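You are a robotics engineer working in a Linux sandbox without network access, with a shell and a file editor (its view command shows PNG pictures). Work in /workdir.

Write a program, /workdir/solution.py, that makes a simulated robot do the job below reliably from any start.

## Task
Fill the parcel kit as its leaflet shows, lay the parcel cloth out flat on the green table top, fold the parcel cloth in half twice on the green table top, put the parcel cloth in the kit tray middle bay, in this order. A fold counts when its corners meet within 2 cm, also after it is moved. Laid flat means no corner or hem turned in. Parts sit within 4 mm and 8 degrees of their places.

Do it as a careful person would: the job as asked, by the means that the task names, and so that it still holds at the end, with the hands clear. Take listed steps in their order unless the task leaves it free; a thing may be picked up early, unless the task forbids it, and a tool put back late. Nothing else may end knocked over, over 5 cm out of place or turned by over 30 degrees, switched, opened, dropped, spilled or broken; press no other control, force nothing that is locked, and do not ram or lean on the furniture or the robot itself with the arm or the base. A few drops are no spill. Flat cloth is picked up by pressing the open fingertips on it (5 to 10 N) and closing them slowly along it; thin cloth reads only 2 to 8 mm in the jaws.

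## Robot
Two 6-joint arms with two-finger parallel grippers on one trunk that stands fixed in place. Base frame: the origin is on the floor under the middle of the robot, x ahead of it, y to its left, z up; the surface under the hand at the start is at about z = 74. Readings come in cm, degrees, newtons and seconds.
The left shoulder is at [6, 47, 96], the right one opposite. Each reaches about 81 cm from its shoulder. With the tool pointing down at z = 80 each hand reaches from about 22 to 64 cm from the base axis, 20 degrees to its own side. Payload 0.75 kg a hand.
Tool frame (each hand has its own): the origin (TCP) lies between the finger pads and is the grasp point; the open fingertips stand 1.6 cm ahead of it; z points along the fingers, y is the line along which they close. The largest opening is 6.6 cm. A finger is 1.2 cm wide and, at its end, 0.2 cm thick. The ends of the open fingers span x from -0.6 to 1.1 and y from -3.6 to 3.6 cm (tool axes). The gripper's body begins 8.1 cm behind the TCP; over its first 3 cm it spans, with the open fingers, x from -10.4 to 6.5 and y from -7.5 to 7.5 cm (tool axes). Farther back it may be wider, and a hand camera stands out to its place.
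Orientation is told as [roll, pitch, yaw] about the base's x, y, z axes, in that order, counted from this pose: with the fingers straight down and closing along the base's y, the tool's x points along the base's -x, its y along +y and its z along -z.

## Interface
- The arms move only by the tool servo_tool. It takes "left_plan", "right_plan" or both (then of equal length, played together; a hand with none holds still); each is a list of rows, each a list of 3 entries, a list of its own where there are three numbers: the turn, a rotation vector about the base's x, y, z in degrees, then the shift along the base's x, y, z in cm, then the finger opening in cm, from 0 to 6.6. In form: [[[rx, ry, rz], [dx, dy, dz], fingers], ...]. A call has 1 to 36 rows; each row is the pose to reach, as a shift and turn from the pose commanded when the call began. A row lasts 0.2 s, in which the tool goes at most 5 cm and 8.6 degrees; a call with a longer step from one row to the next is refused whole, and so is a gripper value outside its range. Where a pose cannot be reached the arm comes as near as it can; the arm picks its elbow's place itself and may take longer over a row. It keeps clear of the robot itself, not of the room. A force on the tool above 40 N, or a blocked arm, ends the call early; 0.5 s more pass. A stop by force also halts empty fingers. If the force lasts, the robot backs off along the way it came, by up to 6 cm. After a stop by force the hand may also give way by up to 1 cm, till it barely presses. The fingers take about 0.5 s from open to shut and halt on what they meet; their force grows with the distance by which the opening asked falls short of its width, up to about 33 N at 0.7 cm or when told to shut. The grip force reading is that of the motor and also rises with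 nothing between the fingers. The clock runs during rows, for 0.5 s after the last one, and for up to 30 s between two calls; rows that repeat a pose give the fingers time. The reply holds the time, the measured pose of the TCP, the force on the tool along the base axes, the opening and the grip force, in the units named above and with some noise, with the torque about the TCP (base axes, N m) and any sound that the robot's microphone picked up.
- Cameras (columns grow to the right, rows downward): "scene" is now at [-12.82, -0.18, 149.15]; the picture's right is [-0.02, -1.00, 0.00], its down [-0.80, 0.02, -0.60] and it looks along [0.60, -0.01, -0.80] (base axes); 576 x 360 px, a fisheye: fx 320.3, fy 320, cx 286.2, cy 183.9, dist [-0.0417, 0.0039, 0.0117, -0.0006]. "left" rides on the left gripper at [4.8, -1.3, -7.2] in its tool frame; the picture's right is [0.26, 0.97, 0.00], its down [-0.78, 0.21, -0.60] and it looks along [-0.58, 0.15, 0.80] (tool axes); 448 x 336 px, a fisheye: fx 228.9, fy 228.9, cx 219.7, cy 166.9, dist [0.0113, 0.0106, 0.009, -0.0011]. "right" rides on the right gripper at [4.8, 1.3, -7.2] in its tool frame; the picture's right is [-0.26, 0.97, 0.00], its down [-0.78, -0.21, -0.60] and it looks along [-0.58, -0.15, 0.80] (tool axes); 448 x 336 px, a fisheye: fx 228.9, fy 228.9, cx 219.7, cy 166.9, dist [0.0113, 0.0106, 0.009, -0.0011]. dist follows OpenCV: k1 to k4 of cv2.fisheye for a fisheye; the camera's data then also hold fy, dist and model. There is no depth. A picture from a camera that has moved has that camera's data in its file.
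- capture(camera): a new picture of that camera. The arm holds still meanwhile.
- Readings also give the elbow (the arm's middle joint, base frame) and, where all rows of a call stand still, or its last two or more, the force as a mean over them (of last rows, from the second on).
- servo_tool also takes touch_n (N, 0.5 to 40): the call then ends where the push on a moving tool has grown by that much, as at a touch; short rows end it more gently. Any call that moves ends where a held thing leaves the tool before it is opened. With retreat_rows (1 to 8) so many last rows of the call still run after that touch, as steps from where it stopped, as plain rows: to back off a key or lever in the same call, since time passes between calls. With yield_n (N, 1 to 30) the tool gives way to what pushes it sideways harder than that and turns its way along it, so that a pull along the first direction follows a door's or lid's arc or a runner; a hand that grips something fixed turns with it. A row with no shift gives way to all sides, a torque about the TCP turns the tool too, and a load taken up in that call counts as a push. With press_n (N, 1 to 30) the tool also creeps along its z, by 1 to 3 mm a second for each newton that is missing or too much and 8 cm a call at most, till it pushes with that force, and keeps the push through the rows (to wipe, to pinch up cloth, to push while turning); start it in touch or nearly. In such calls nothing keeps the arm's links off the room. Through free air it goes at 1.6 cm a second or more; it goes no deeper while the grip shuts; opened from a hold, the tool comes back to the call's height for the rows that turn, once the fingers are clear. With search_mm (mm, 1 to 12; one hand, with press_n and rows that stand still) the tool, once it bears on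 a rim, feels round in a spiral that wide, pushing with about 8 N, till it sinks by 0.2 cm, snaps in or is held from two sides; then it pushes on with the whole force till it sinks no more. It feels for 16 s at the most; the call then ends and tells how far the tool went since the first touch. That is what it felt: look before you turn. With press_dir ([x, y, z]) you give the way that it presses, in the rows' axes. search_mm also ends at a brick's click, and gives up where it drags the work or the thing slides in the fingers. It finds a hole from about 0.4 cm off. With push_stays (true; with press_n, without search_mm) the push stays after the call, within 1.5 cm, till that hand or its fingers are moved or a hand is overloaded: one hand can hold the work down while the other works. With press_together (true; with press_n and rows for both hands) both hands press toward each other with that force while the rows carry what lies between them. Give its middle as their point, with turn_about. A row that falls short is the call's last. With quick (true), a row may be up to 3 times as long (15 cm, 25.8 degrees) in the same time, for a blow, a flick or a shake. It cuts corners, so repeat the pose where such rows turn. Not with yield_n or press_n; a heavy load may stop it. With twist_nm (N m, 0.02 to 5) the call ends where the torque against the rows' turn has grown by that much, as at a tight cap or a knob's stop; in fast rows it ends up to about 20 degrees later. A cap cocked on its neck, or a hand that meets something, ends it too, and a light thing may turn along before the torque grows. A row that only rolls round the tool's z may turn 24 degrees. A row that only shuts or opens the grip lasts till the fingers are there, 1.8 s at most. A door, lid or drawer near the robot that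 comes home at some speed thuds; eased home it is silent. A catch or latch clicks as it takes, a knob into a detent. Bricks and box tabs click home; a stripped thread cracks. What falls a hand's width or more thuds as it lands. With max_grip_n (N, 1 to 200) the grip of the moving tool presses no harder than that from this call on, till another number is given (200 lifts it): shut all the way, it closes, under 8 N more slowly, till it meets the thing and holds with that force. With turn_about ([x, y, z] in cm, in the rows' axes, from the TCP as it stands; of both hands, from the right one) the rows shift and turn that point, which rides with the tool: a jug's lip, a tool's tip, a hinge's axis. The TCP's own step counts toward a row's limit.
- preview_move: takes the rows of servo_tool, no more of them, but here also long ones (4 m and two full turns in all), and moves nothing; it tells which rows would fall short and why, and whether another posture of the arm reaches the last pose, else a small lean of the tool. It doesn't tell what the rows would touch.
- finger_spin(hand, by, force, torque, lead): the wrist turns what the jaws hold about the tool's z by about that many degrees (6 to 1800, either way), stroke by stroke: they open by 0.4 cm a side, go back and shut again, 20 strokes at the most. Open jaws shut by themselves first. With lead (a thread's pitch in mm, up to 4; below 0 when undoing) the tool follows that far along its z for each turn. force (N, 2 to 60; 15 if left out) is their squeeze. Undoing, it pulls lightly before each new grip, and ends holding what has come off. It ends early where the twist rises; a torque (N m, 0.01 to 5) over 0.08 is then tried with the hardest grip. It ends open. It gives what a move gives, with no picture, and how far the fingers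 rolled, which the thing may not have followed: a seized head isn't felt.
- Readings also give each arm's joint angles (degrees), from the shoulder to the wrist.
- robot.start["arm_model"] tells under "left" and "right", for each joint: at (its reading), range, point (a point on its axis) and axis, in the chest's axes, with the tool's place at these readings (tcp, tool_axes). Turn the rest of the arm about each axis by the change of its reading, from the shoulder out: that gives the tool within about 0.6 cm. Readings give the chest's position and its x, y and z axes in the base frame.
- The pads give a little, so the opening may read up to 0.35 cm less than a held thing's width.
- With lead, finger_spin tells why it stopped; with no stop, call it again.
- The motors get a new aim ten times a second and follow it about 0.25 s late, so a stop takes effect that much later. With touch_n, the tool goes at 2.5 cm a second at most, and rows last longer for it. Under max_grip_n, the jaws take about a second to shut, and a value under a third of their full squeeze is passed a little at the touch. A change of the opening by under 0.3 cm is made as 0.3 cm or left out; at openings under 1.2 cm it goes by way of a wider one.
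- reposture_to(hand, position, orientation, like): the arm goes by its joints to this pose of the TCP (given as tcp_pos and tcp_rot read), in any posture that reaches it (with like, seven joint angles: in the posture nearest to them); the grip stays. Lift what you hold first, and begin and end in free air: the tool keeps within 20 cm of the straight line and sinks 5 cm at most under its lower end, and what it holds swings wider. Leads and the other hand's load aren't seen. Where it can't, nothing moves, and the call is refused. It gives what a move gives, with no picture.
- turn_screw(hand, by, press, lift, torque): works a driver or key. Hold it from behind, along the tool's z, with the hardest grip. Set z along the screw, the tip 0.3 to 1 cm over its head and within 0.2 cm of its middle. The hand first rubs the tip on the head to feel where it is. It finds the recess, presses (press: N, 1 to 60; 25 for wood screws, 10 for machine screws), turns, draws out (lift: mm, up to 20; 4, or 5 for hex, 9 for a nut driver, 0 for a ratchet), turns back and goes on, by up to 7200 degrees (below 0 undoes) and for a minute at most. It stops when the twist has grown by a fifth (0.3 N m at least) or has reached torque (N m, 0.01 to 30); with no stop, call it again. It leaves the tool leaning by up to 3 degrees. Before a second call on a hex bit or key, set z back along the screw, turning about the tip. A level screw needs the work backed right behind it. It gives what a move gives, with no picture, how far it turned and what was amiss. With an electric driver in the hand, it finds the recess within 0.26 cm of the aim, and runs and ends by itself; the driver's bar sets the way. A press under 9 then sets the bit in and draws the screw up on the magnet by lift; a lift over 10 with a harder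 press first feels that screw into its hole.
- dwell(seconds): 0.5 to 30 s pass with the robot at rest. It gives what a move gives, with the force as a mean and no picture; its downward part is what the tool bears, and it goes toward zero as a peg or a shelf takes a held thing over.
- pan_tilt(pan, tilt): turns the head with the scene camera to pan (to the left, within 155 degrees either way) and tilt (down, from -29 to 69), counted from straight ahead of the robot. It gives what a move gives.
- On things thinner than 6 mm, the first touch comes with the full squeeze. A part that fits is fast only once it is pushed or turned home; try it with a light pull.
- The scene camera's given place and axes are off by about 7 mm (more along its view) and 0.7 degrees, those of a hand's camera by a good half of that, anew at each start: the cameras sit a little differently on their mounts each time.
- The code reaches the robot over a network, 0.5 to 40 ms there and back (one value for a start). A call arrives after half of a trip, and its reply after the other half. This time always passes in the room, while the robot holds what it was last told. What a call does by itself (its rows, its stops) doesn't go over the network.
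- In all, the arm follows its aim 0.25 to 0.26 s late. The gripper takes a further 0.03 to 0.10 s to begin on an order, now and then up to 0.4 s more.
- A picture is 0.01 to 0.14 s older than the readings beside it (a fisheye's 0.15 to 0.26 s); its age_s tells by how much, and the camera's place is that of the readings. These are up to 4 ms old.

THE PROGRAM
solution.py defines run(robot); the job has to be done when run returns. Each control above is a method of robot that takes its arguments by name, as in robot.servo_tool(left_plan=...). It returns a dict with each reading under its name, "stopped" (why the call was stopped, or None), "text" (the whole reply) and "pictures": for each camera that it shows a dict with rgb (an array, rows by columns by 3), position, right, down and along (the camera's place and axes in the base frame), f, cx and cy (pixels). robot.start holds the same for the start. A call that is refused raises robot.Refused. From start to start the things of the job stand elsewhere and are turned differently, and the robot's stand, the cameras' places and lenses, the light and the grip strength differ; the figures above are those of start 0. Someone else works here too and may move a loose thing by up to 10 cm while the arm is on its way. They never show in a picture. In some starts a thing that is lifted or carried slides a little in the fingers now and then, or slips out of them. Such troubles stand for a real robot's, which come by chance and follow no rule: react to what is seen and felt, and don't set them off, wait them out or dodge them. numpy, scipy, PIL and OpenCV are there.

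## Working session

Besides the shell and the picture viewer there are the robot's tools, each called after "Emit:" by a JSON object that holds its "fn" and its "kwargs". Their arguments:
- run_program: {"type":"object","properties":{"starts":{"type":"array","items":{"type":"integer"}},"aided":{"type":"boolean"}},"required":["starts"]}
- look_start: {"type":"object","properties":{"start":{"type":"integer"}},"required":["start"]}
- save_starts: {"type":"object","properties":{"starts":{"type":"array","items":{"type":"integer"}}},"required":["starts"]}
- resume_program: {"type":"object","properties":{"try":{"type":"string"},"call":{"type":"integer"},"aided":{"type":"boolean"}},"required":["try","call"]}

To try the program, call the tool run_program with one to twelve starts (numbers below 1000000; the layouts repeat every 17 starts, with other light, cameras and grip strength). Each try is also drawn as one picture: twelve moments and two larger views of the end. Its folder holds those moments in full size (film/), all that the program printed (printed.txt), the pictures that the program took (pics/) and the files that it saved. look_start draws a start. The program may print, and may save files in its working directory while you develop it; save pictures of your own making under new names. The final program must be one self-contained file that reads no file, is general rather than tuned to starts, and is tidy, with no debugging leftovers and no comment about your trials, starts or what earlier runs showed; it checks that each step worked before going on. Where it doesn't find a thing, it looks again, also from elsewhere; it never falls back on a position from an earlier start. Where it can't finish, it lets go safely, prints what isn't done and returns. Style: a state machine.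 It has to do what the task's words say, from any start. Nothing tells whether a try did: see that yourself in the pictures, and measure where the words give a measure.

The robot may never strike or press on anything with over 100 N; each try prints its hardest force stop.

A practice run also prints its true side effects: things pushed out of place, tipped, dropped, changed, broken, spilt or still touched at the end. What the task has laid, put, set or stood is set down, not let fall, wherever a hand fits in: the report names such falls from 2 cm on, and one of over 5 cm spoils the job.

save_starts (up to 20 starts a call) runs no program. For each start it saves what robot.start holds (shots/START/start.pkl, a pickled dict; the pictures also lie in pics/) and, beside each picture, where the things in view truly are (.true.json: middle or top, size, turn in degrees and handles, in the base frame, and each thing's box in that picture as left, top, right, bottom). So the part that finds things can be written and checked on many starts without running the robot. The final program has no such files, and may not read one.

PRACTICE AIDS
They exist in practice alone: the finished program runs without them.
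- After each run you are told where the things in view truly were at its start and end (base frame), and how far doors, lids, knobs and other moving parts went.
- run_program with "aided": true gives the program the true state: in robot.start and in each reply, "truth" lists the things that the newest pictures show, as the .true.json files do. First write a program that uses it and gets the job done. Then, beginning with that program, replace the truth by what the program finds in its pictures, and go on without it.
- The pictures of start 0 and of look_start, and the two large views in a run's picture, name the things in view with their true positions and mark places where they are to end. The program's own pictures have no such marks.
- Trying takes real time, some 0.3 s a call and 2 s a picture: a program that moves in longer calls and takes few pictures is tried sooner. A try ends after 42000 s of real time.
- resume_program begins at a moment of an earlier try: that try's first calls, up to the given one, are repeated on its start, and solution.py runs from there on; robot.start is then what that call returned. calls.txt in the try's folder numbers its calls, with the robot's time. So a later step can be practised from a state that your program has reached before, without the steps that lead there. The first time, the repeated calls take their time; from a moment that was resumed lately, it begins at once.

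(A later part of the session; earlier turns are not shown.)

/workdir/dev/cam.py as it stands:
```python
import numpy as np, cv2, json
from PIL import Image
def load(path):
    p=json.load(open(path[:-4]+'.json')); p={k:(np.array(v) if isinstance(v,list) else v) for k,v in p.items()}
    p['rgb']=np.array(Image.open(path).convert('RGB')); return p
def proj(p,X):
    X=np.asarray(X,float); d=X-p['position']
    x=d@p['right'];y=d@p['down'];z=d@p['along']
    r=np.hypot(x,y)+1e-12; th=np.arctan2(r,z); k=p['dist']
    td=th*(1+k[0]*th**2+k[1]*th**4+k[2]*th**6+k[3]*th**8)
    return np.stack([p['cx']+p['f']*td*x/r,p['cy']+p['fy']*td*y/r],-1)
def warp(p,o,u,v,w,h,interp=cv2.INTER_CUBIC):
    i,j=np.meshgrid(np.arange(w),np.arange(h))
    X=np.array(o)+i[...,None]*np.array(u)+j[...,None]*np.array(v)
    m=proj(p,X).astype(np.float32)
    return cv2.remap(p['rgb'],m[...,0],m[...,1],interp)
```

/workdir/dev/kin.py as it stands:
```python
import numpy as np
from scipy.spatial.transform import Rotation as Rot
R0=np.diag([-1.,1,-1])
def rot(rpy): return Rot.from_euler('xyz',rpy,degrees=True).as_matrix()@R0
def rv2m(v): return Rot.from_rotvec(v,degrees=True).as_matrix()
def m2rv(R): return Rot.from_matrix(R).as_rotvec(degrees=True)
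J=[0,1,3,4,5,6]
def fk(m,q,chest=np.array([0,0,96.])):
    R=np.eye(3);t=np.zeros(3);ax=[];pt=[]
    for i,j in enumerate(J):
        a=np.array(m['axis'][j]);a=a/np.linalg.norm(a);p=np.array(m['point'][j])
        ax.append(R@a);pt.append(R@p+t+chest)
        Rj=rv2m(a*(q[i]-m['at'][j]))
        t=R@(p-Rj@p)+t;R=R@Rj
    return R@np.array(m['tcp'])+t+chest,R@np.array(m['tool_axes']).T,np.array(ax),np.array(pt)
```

Emit:
{"fn": "run_program", "kwargs": {"starts": [0,7,10], "aided": true}}

```text
start 0: the program ran to its end; ended at 48 s after 93 calls; force stops 0; side effects: none; picture: runs/003_start0/film.png
truly, at the start (base frame, cm): black foam block middle [31.9, 47.0, 76.0], turned 25.0 degrees; pink foam block middle [37.4, 27.6, 76.0], turned -78.0 degrees; thread reel middle [31.7, 17.3, 77.1], turned -95.0 degrees; gum bottle middle [49.0, -13.1, 77.9], turned -147.0 degrees; gum bottle middle [25.4, 0.3, 77.9], turned 121.0 degrees; thread reel middle [44.3, 42.9, 77.1], turned 8.0 degrees; candle middle [20.9, 21.1, 78.2], turned -86.0 degrees; wax stick middle [23.5, 11.9, 74.8], turned -105.0 degrees; parcel seal middle [37.6, 17.2, 78.2], turned 145.0 degrees; wax stick middle [32.1, -0.3, 74.8], turned -114.0 degrees; candle middle [42.1, -8.7, 78.2], turned -118.0 degrees; parcel cloth middle [46.1, 7.1, 75.7], its own corners [[35.1, 14.5, 74.1], [46.9, 14.5, 74.1], [61.2, 4.0, 74.1], [42.1, -6.3, 74.1]], 32% lying open; green table top top [47.0, 0.0, 74.0], turned -90.0 degrees; kit tray middle bay top [34.0, -33.0, 74.4], turned -90.0 degrees; parcel kit leaflet middle [62.2, 37.2, 87.3], turned -89.0 degrees; kit tray middle [34.0, -33.0, 75.5], turned -90.0 degrees
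truly, at the end (base frame, cm): black foam block middle [31.9, 47.0, 76.0], turned 25.0 degrees; pink foam block middle [37.4, 27.6, 76.0], turned -78.0 degrees; thread reel middle [31.7, 17.3, 77.1], turned -95.0 degrees; gum bottle middle [49.0, -13.1, 77.9], turned -147.0 degrees; gum bottle middle [25.4, 0.3, 77.9], turned 121.0 degrees; thread reel middle [44.3, 42.9, 77.1], turned 8.0 degrees; candle middle [20.9, 21.1, 78.2], turned -86.0 degrees; wax stick middle [23.5, 11.9, 74.8], turned -105.0 degrees; parcel seal middle [37.6, 17.2, 78.2], turned 145.0 degrees; wax stick middle [32.1, -0.3, 74.8], turned -114.0 degrees; candle middle [42.1, -8.7, 78.2], turned -118.0 degrees; parcel cloth middle [46.1, 7.1, 75.7], its own corners [[35.1, 14.5, 74.1], [46.9, 14.5, 74.1], [61.2, 4.0, 74.1], [42.1, -6.3, 74.1]], 32% lying open; green table top top [47.0, 0.0, 74.0], turned -90.0 degrees; kit tray middle bay top [34.0, -33.0, 74.4], turned -90.0 degrees; kit tray middle [34.0, -33.0, 75.5], turned -90.0 degrees
2.1 None [array([-0.05,  0.05,  0.38]), array([-0.06, -0.1 , -0.02])]
3.1 None [array([-0.34, -0.33,  0.41]), array([-0.05, -0.11, -0.03])]
4.1 None [array([-0.05,  0.17,  0.42]), array([-0.23,  0.3 ,  0.11])]
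5.1 None [array([-0.09,  0.15,  0.43]), array([-0.24,  0.33,  0.16])]
6.1 None [array([-0.36, -0.33,  0.41]), array([-0.05, -0.19,  0.09])]
7.1 None [array([-0.31, -0.28,  0.15]), array([-0.4 ,  0.05, -0.36])]
8.1 None [array([ 0.11, -0.08,  0.95]), array([-0.02, -0.15,  0.38])]
9.1 None [array([ 0.06, -0.11,  0.97]), array([-0.03, -0.13,  0.54])]
10.0 None [array([-0.31, -0.27,  0.2 ]), array([-0.35,  0.09, -0.16])]
11.0 None [array([ 0.11, -0.13,  0.48]), array([0.15, 0.07, 0.02])]
12.0 None [array([-0.51, -0.04,  0.56]), array([-0.35,  0.1 ,  0.2 ])]
13.0 None [array([-0.49, -0.03,  0.54]), array([-0.39,  0.09,  0.18])]
14.0 None [array([ 0.05, -0.1 ,  0.46]), array([0.14, 0.2 , 0.  ])]
15.2 None [array([ 0.02, -0.14,  0.69]), array([0.  , 0.08, 0.29])]
17.2 None [array([-0.11,  0.1 ,  0.64]), array([-0.11, -0.13,  0.24])]
19.1 None [array([-0.54,  0.01,  0.61]), array([-0.59,  0.06,  0.29])]
20.7 None [array([-0.29, -0.25,  0.54]), array([-0.25,  0.18,  0.15])]
22.7 None [array([-0.35, -0.  ,  0.53]), array([-0.16, -0.02,  0.13])]
25.9 None [array([-0.03, -0.14,  0.43]), array([ 0.08,  0.17, -0.03])]
28.0 None [array([-0.35, -0.4 ,  0.42]), array([-0.32,  0.32,  0.12])]
29.6 None [array([-0.07,  0.02,  0.54]), array([ 0.01, -0.11,  0.09])]
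32.7 None [array([-0.11, -0.11,  0.47]), array([-0.07,  0.09,  0.12])]
34.3 None [array([0.04, 0.08, 0.13]), array([ 0.01, -0.06,  0.28])]
36.1 None [array([-0.01,  0.07,  0.56]), array([-0.24,  0.21,  0.12])]
37.5 None [array([-0.21,  0.22,  0.11]), array([-0.03,  0.11,  0.55])]
38.9 None [array([-0.2 ,  0.2 ,  0.16]), array([-0.1 ,  0.03,  0.58])]
40.2 None [array([-0.12,  0.09,  0.14]), array([-0.11,  0.02,  0.57])]
41.6 None [array([-0.21,  0.16,  0.16]), array([-0.11,  0.02,  0.57])]
44.6 None [array([-0.15, -0.26,  0.16]), array([-0.16,  0.25,  0.27])]

start 7: the program ran to its end; ended at 49 s after 93 calls; force stops 0; side effects: none; picture: runs/003_start7/film.png
truly, at the start (base frame, cm): black foam block middle [29.1, 43.4, 76.0], turned -23.0 degrees; pink foam block middle [34.2, 25.1, 76.0], turned -90.0 degrees; thread reel middle [40.8, 12.4, 77.1], turned 98.0 degrees; gum bottle middle [24.6, -5.7, 77.9], turned -103.0 degrees; gum bottle middle [32.5, 9.8, 77.9], turned 120.0 degrees; thread reel middle [59.7, 11.6, 77.1], turned 127.0 degrees; candle middle [33.5, 19.4, 78.2], turned -105.0 degrees; wax stick middle [33.8, -7.0, 74.8], turned -110.0 degrees; parcel seal middle [28.1, -11.7, 78.2], turned -44.0 degrees; wax stick middle [26.3, 6.8, 74.8], turned -66.0 degrees; candle middle [37.6, -15.5, 78.2], turned -77.0 degrees; parcel cloth middle [48.6, -4.1, 75.6], its own corners [[37.7, 1.0, 74.1], [50.1, 1.9, 74.4], [61.8, -9.3, 74.1], [43.9, -18.6, 74.1]], 32% lying open; green table top top [47.0, -5.0, 74.0], turned -90.0 degrees; kit tray middle bay top [34.0, -38.0, 74.4], turned -90.0 degrees; kit tray middle [34.0, -38.0, 75.5], turned -90.0 degrees
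truly, at the end (base frame, cm): black foam block middle [29.1, 43.4, 76.0], turned -23.0 degrees; pink foam block middle [34.2, 25.1, 76.0], turned -90.0 degrees; thread reel middle [40.8, 12.4, 77.1], turned 98.0 degrees; gum bottle middle [24.6, -5.7, 77.9], turned -103.0 degrees; gum bottle middle [32.5, 9.8, 77.9], turned 120.0 degrees; thread reel middle [59.7, 11.6, 77.1], turned 127.0 degrees; candle middle [33.5, 19.4, 78.2], turned -105.0 degrees; wax stick middle [33.8, -7.0, 74.8], turned -110.0 degrees; parcel seal middle [28.1, -11.7, 78.2], turned -44.0 degrees; wax stick middle [26.3, 6.8, 74.8], turned -66.0 degrees; candle middle [37.6, -15.5, 78.2], turned -77.0 degrees; parcel cloth middle [48.6, -4.1, 75.6], its own corners [[37.7, 1.0, 74.1], [50.1, 1.9, 74.4], [61.8, -9.3, 74.1], [43.9, -18.6, 74.1]], 32% lying open; green table top top [47.0, -5.0, 74.0], turned -90.0 degrees; kit tray middle bay top [34.0, -38.0, 74.4], turned -90.0 degrees; kit tray middle [34.0, -38.0, 75.5], turned -90.0 degrees; folded orange t-shirt middle [30.1, 94.2, 77.5], turned -89.0 degrees
1.9 None [array([-0.09,  0.24,  0.3 ]), array([-0.  , -0.05,  0.17])]
3.0 None [array([-0.32, -0.18,  0.33]), array([-0.05, -0.19,  0.29])]
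4.0 None [array([-0.17,  0.36,  0.32]), array([-0.22,  0.39,  0.37])]
5.0 None [array([-0.03,  0.35,  0.41]), array([-0.13,  0.4 ,  0.34])]
6.0 None [array([-0.17, -0.07,  0.4 ]), array([-0.02, -0.13,  0.19])]
7.0 None [array([-0.34, -0.12, -0.02]), array([-0.36,  0.16, -0.01])]
8.0 None [array([0.08, 0.02, 0.75]), array([-0.1 , -0.03,  0.69])]
9.0 None [array([0.05, 0.01, 0.79]), array([-0.11,  0.04,  0.93])]
10.1 None [array([-0.37, -0.1 ,  0.01]), array([-0.38,  0.19,  0.17])]
11.1 None [array([ 0.08, -0.15,  0.35]), array([0.08, 0.09, 0.27])]
12.1 None [array([-0.4 ,  0.  ,  0.39]), array([-0.39,  0.2 ,  0.55])]
13.1 None [array([-0.45,  0.14,  0.36]), array([-0.41,  0.05,  0.43])]
14.1 None [array([ 0.12, -0.02,  0.31]), array([0.16, 0.15, 0.29])]
15.3 None [array([-0.06, -0.12,  0.5 ]), array([0.05, 0.07, 0.42])]
17.3 None [array([-0.56,  0.12,  0.36]), array([-0.05, -0.12,  0.51])]
19.4 None [array([-0.49,  0.21,  0.34]), array([-0.45, -0.06,  0.48])]
21.0 None [array([-0.22, -0.15,  0.28]), array([-0.22,  0.24,  0.35])]
23.0 None [array([-0.26,  0.14,  0.3 ]), array([-0.19,  0.01,  0.35])]
26.2 None [array([ 0.01, -0.19,  0.3 ]), array([0.16, 0.13, 0.31])]
28.2 None [array([-0.48, -0.29,  0.26]), array([-0.26,  0.28,  0.39])]
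29.8 None [array([-0.37,  0.27,  0.15]), array([ 0.13, -0.2 ,  0.53])]
33.0 None [array([-0.12, -0.03,  0.35]), array([0.07, 0.12, 0.45])]
34.7 None [array([ 0.08, -0.02, -0.06]), array([-0.04,  0.01,  0.56])]
36.6 None [array([-0.03,  0.16,  0.76]), array([-0.32,  0.16,  0.43])]
38.0 None [array([-0.32,  0.14,  0.43]), array([-0.11,  0.15,  0.68])]
39.4 None [array([-0.31,  0.12,  0.44]), array([-0.11,  0.14,  0.66])]
40.8 None [array([-0.21,  0.09,  0.43]), array([-0.12,  0.14,  0.65])]
42.2 None [array([-0.22,  0.07,  0.43]), array([-0.13,  0.13,  0.63])]
45.2 None [array([-0.4 , -0.19,  0.36]), array([-0.16,  0.33,  0.11])]

start 10: the program ran to its end; ended at 47 s after 93 calls; force stops 0; side effects: none; picture: runs/003_start10/film.png
truly, at the start (base frame, cm): black foam block middle [36.9, 42.2, 76.0], turned -90.0 degrees; pink foam block middle [40.4, 28.0, 76.0], turned -75.0 degrees; thread reel middle [33.0, 11.0, 77.1], turned -89.0 degrees; gum bottle middle [22.5, -8.9, 77.9], turned -84.0 degrees; gum bottle middle [34.9, -7.2, 77.9], turned -25.0 degrees; thread reel middle [39.2, 11.1, 77.1], turned -3.0 degrees; candle middle [28.4, 18.7, 78.2], turned -121.0 degrees; wax stick middle [20.1, 1.2, 74.8], turned -77.0 degrees; parcel seal middle [37.1, -13.6, 78.2], turned -10.0 degrees; wax stick middle [26.3, 2.9, 74.8], turned -93.0 degrees; candle middle [30.5, -17.2, 78.2], turned -72.0 degrees; parcel cloth middle [46.1, -1.8, 75.7], its own corners [[36.4, 4.2, 74.1], [49.3, 4.1, 74.1], [62.0, -5.9, 74.1], [39.8, -15.1, 74.1]], 34% lying open; green table top top [47.0, -5.0, 74.0], turned -90.0 degrees; kit tray middle bay top [34.0, -38.0, 74.4], turned -90.0 degrees; parcel kit leaflet middle [64.6, 28.2, 87.3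], turned -89.0 degrees; kit tray middle [34.0, -38.0, 75.5], turned -90.0 degrees
truly, at the end (base frame, cm): black foam block middle [36.9, 42.2, 76.0], turned -90.0 degrees; pink foam block middle [40.4, 28.0, 76.0], turned -75.0 degrees; thread reel middle [33.0, 11.0, 77.1], turned -89.0 degrees; gum bottle middle [22.5, -8.9, 77.9], turned -84.0 degrees; gum bottle middle [34.9, -7.2, 77.9], turned -25.0 degrees; thread reel middle [39.2, 11.1, 77.1], turned -3.0 degrees; candle middle [28.4, 18.7, 78.2], turned -121.0 degrees; wax stick middle [20.1, 1.2, 74.8], turned -77.0 degrees; parcel seal middle [37.1, -13.6, 78.2], turned -10.0 degrees; wax stick middle [26.3, 2.9, 74.8], turned -93.0 degrees; candle middle [30.5, -17.2, 78.2], turned -72.0 degrees; parcel cloth middle [46.1, -1.8, 75.7], its own corners [[36.4, 4.2, 74.1], [49.3, 4.1, 74.1], [62.0, -5.9, 74.1], [39.8, -15.1, 74.1]], 34% lying open; green table top top [47.0, -5.0, 74.0], turned -90.0 degrees; kit tray middle bay top [34.0, -38.0, 74.4], turned -90.0 degrees; kit tray middle [34.0, -38.0, 75.5], turned -90.0 degrees; folded orange t-shirt middle [30.1, 94.2, 77.5], turned -89.0 degrees
2.3 None [array([0.02, 0.19, 0.43]), array([ 0.12, -0.21,  0.14])]
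3.2 None [array([-0.21, -0.1 ,  0.43]), array([ 0.1 , -0.29,  0.19])]
4.2 None [array([-0.03,  0.21,  0.35]), array([-0.15,  0.32,  0.21])]
5.1 None [array([0.09, 0.25, 0.34]), array([-0.11,  0.3 ,  0.27])]
6.0 None [array([-0.12, -0.14,  0.35]), array([ 0.12, -0.31,  0.27])]
7.0 None [array([-0.34, -0.17, -0.05]), array([-0.31, -0.04, -0.27])]
7.9 None [array([ 0.1 , -0.04,  0.73]), array([ 0.08, -0.25,  0.51])]
8.8 None [array([ 0.06, -0.09,  0.78]), array([ 0.1 , -0.22,  0.79])]
9.7 None [array([-0.36, -0.17,  0.03]), array([-0.26, -0.03,  0.01])]
10.7 None [array([ 0.1 , -0.11,  0.41]), array([0.3 , 0.06, 0.08])]
11.6 None [array([-0.43, -0.03,  0.37]), array([-0.34, -0.11,  0.33])]
12.5 None [array([-0.47,  0.  ,  0.37]), array([-0.34, -0.12,  0.3 ])]
13.4 None [array([ 0.1 , -0.09,  0.34]), array([0.31, 0.06, 0.07])]
14.6 None [array([-0.06, -0.1 ,  0.52]), array([0.07, 0.04, 0.34])]
16.5 None [array([-0.61,  0.01,  0.34]), array([-0.02, -0.23,  0.28])]
18.4 None [array([-0.53,  0.14,  0.31]), array([-0.42,  0.02,  0.4 ])]
20.0 None [array([-0.37, -0.23,  0.29]), array([-0.16,  0.06,  0.36])]
21.9 None [array([-0.27, -0.  ,  0.31]), array([-0.17, -0.07,  0.22])]
25.0 None [array([ 0.01, -0.13,  0.35]), array([0.18, 0.13, 0.12])]
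26.9 None [array([-0.49, -0.28,  0.25]), array([-0.31,  0.35,  0.23])]
28.6 None [array([-0.46,  0.16,  0.26]), array([ 0.07, -0.26,  0.23])]
31.7 None [array([-0.24, -0.04,  0.26]), array([0.07, 0.1 , 0.24])]
33.2 None [array([0.09, 0.1 , 0.2 ]), array([ 0.1 , -0.15,  0.3 ])]
35.0 None [array([0.12, 0.07, 0.79]), array([-0.16,  0.18,  0.16])]
36.3 None [array([-0.08,  0.15,  0.13]), array([0.04, 0.11, 0.72])]
37.6 None [array([-0.09,  0.15,  0.14]), array([0.01, 0.09, 0.69])]
38.9 None [array([-0.1 ,  0.16,  0.15]), array([0.01, 0.09, 0.69])]
40.2 None [array([-0.1 ,  0.16,  0.16]), array([0.  , 0.09, 0.66])]
43.2 None [array([-0.04, -0.39,  0.34]), array([-0.11,  0.29, -0.04])]
```

```bash
ls -lt --time-style=full-iso /workdir/runs/*/log.pkl /workdir/runs/*/solution.py
```

```text
-rw-r--r-- 1 agent agent 29771109 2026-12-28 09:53:31.877314404 +0000 /workdir/runs/003_start0/log.pkl
-rw-r--r-- 1 agent agent 29769066 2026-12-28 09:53:28.773314273 +0000 /workdir/runs/003_start7/log.pkl
-rw-r--r-- 1 agent agent 29771787 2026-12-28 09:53:23.637314057 +0000 /workdir/runs/003_start10/log.pkl
-rw-r--r-- 1 agent agent     2149 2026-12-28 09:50:28.849690769 +0000 /workdir/runs/003_start7/solution.py
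-rw-r--r-- 1 agent agent     2149 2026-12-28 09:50:27.504342977 +0000 /workdir/runs/003_start0/solution.py
-rw-r--r-- 1 agent agent     2149 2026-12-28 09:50:25.729983818 +0000 /workdir/runs/003_start10/solution.py
-rw-r--r-- 1 agent agent  2010041 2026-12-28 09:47:29.478840713 +0000 /workdir/runs/002_start0/log.pkl
-rw-r--r-- 1 agent agent     1569 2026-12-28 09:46:37.957478742 +0000 /workdir/runs/002_start0/solution.py
```

```bash
cd /workdir; cat >> dev/cam.py <<'E'
def mont(ims,cols,path,scale=1.0,labels=None):
    ims=[cv2.resize(np.ascontiguousarray(i),None,fx=scale,fy=scale,interpolation=cv2.INTER_CUBIC if scale>1 else cv2.INTER_AREA) for i in ims]
    h=max(i.shape[0] for i in ims);w=max(i.shape[1] for i in ims)
    rows=(len(ims)+cols-1)//cols
    W=np.zeros((rows*h,cols*w,3),np.uint8)
    for k,i in enumerate(ims):
        if i.ndim==2: i=np.dstack([i]*3)
        i=i.copy()
        if labels: cv2.putText(i,str(labels[k]),(3,14),0,0.5,(255,255,0),1)
        W[k//cols*h:k//cols*h+i.shape[0],k%cols*w:k%cols*w+i.shape[1]]=i
    Image.fromarray(W).save(path)
E
python3 - <<'E'
import sys,pickle; sys.path.insert(0,'dev')
from cam import *
L=pickle.load(open('runs/003_start0/log.pkl','rb'))
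ims=[L[i]['pics']['right']['rgb'] for i in (1,14,16,17,20,22)]+[L[i]['pics']['left']['rgb'] for i in (1,16,25,26,27,28)]
mont(ims,4,'pics/a.png')
E
```

```text
(no output)
```

View /workdir/pics/a.png

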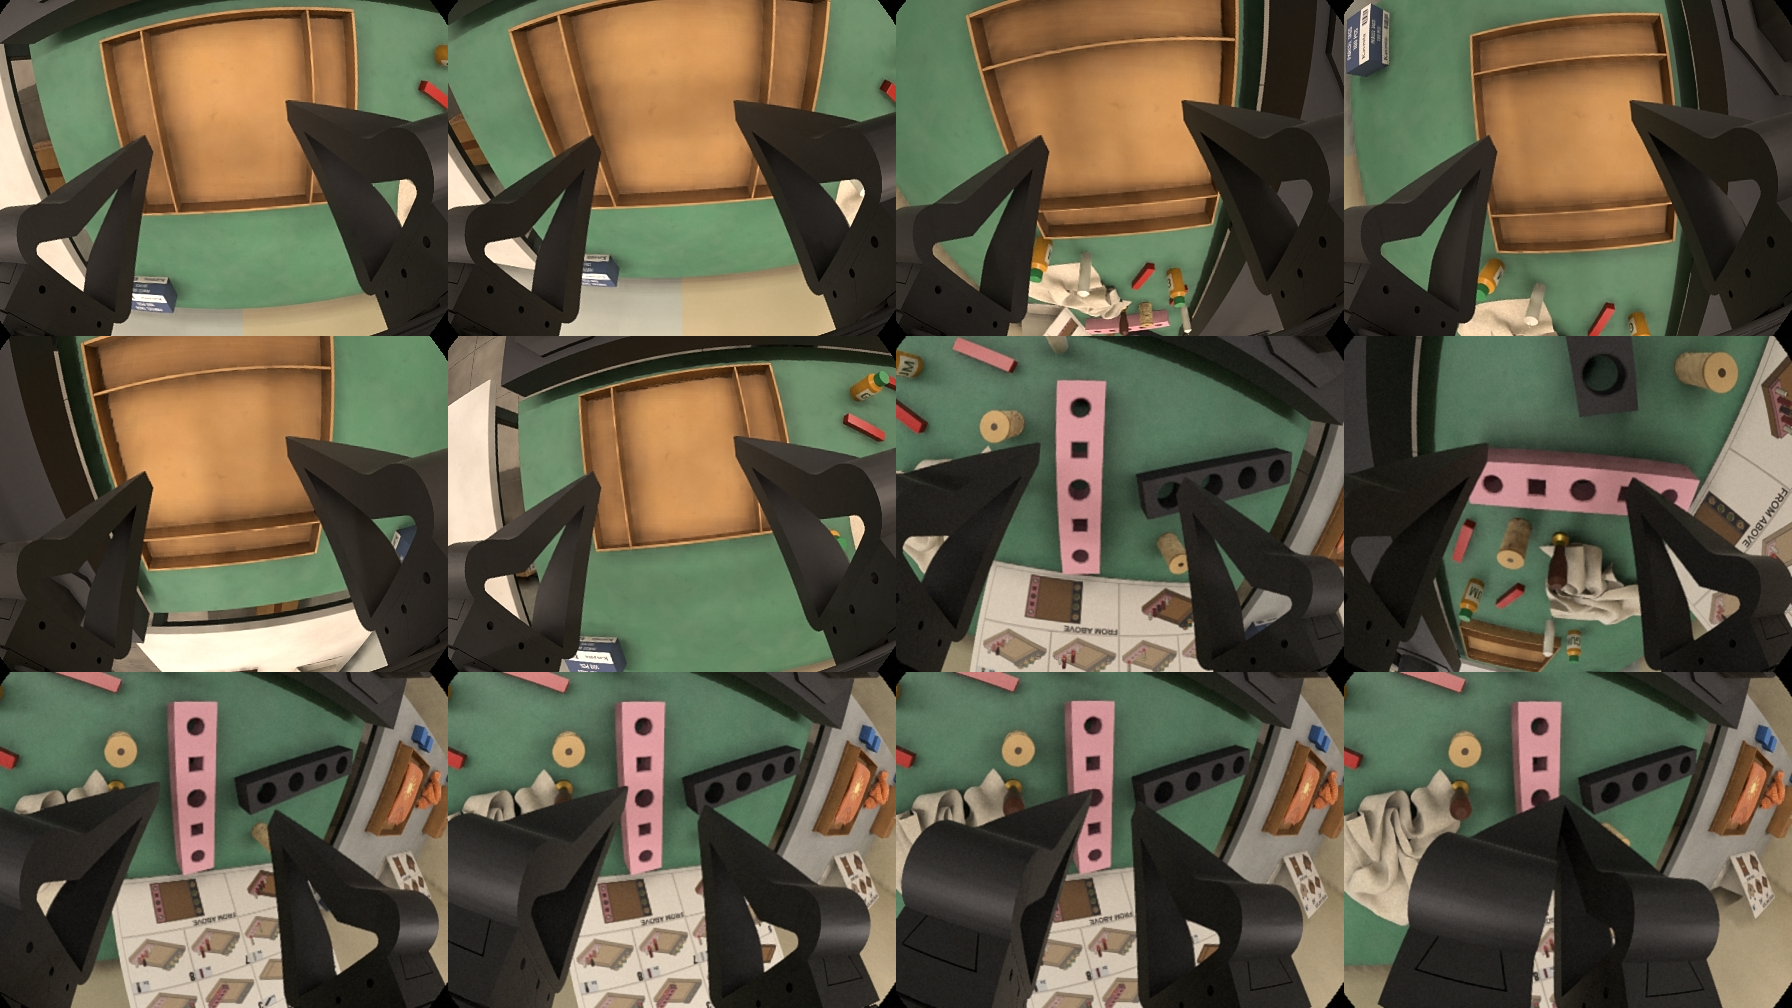

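```bash
cd /workdir; python3 - <<'E'
import sys,pickle; sys.path.insert(0,'dev')
from cam import *
L=pickle.load(open('runs/003_start0/log.pkl','rb'))
ims=[]
for i in (1,16,20):
    p=L[i]['pics']['right']
    s=0.07
    im=warp(p,[34+20,-33+21,77],[0,-s,0],[-s,0,0],600,570)
    a=((21-15.6)/s,(20-12.9)/s);b=((21+15.6)/s,(20+12.9)/s)
    cv2.rectangle(im,tuple(map(int,a)),tuple(map(int,b)),(0,255,255),1)
    ims.append(im)
for i in (1,16,14):
    p=L[i]['pics']['left']
    s=0.07
    u=np.array([np.cos(np.radians(12)),np.sin(np.radians(12)),0]);v=np.array([-u[1],u[0],0])
    im=warp(p,np.array([37.4,27.6,78])+20*u+30*v,-s*v,-s*u,600,570)
    a=((30-2.6)/s,(20-12.4)/s);b=((30+2.6)/s,(20+12.4)/s)
    cv2.rectangle(im,tuple(map(int,a)),tuple(map(int,b)),(0,255,255),1)
    ims.append(im)
mont(ims,3,'pics/a.png')
E
```

```text
(no output)
```

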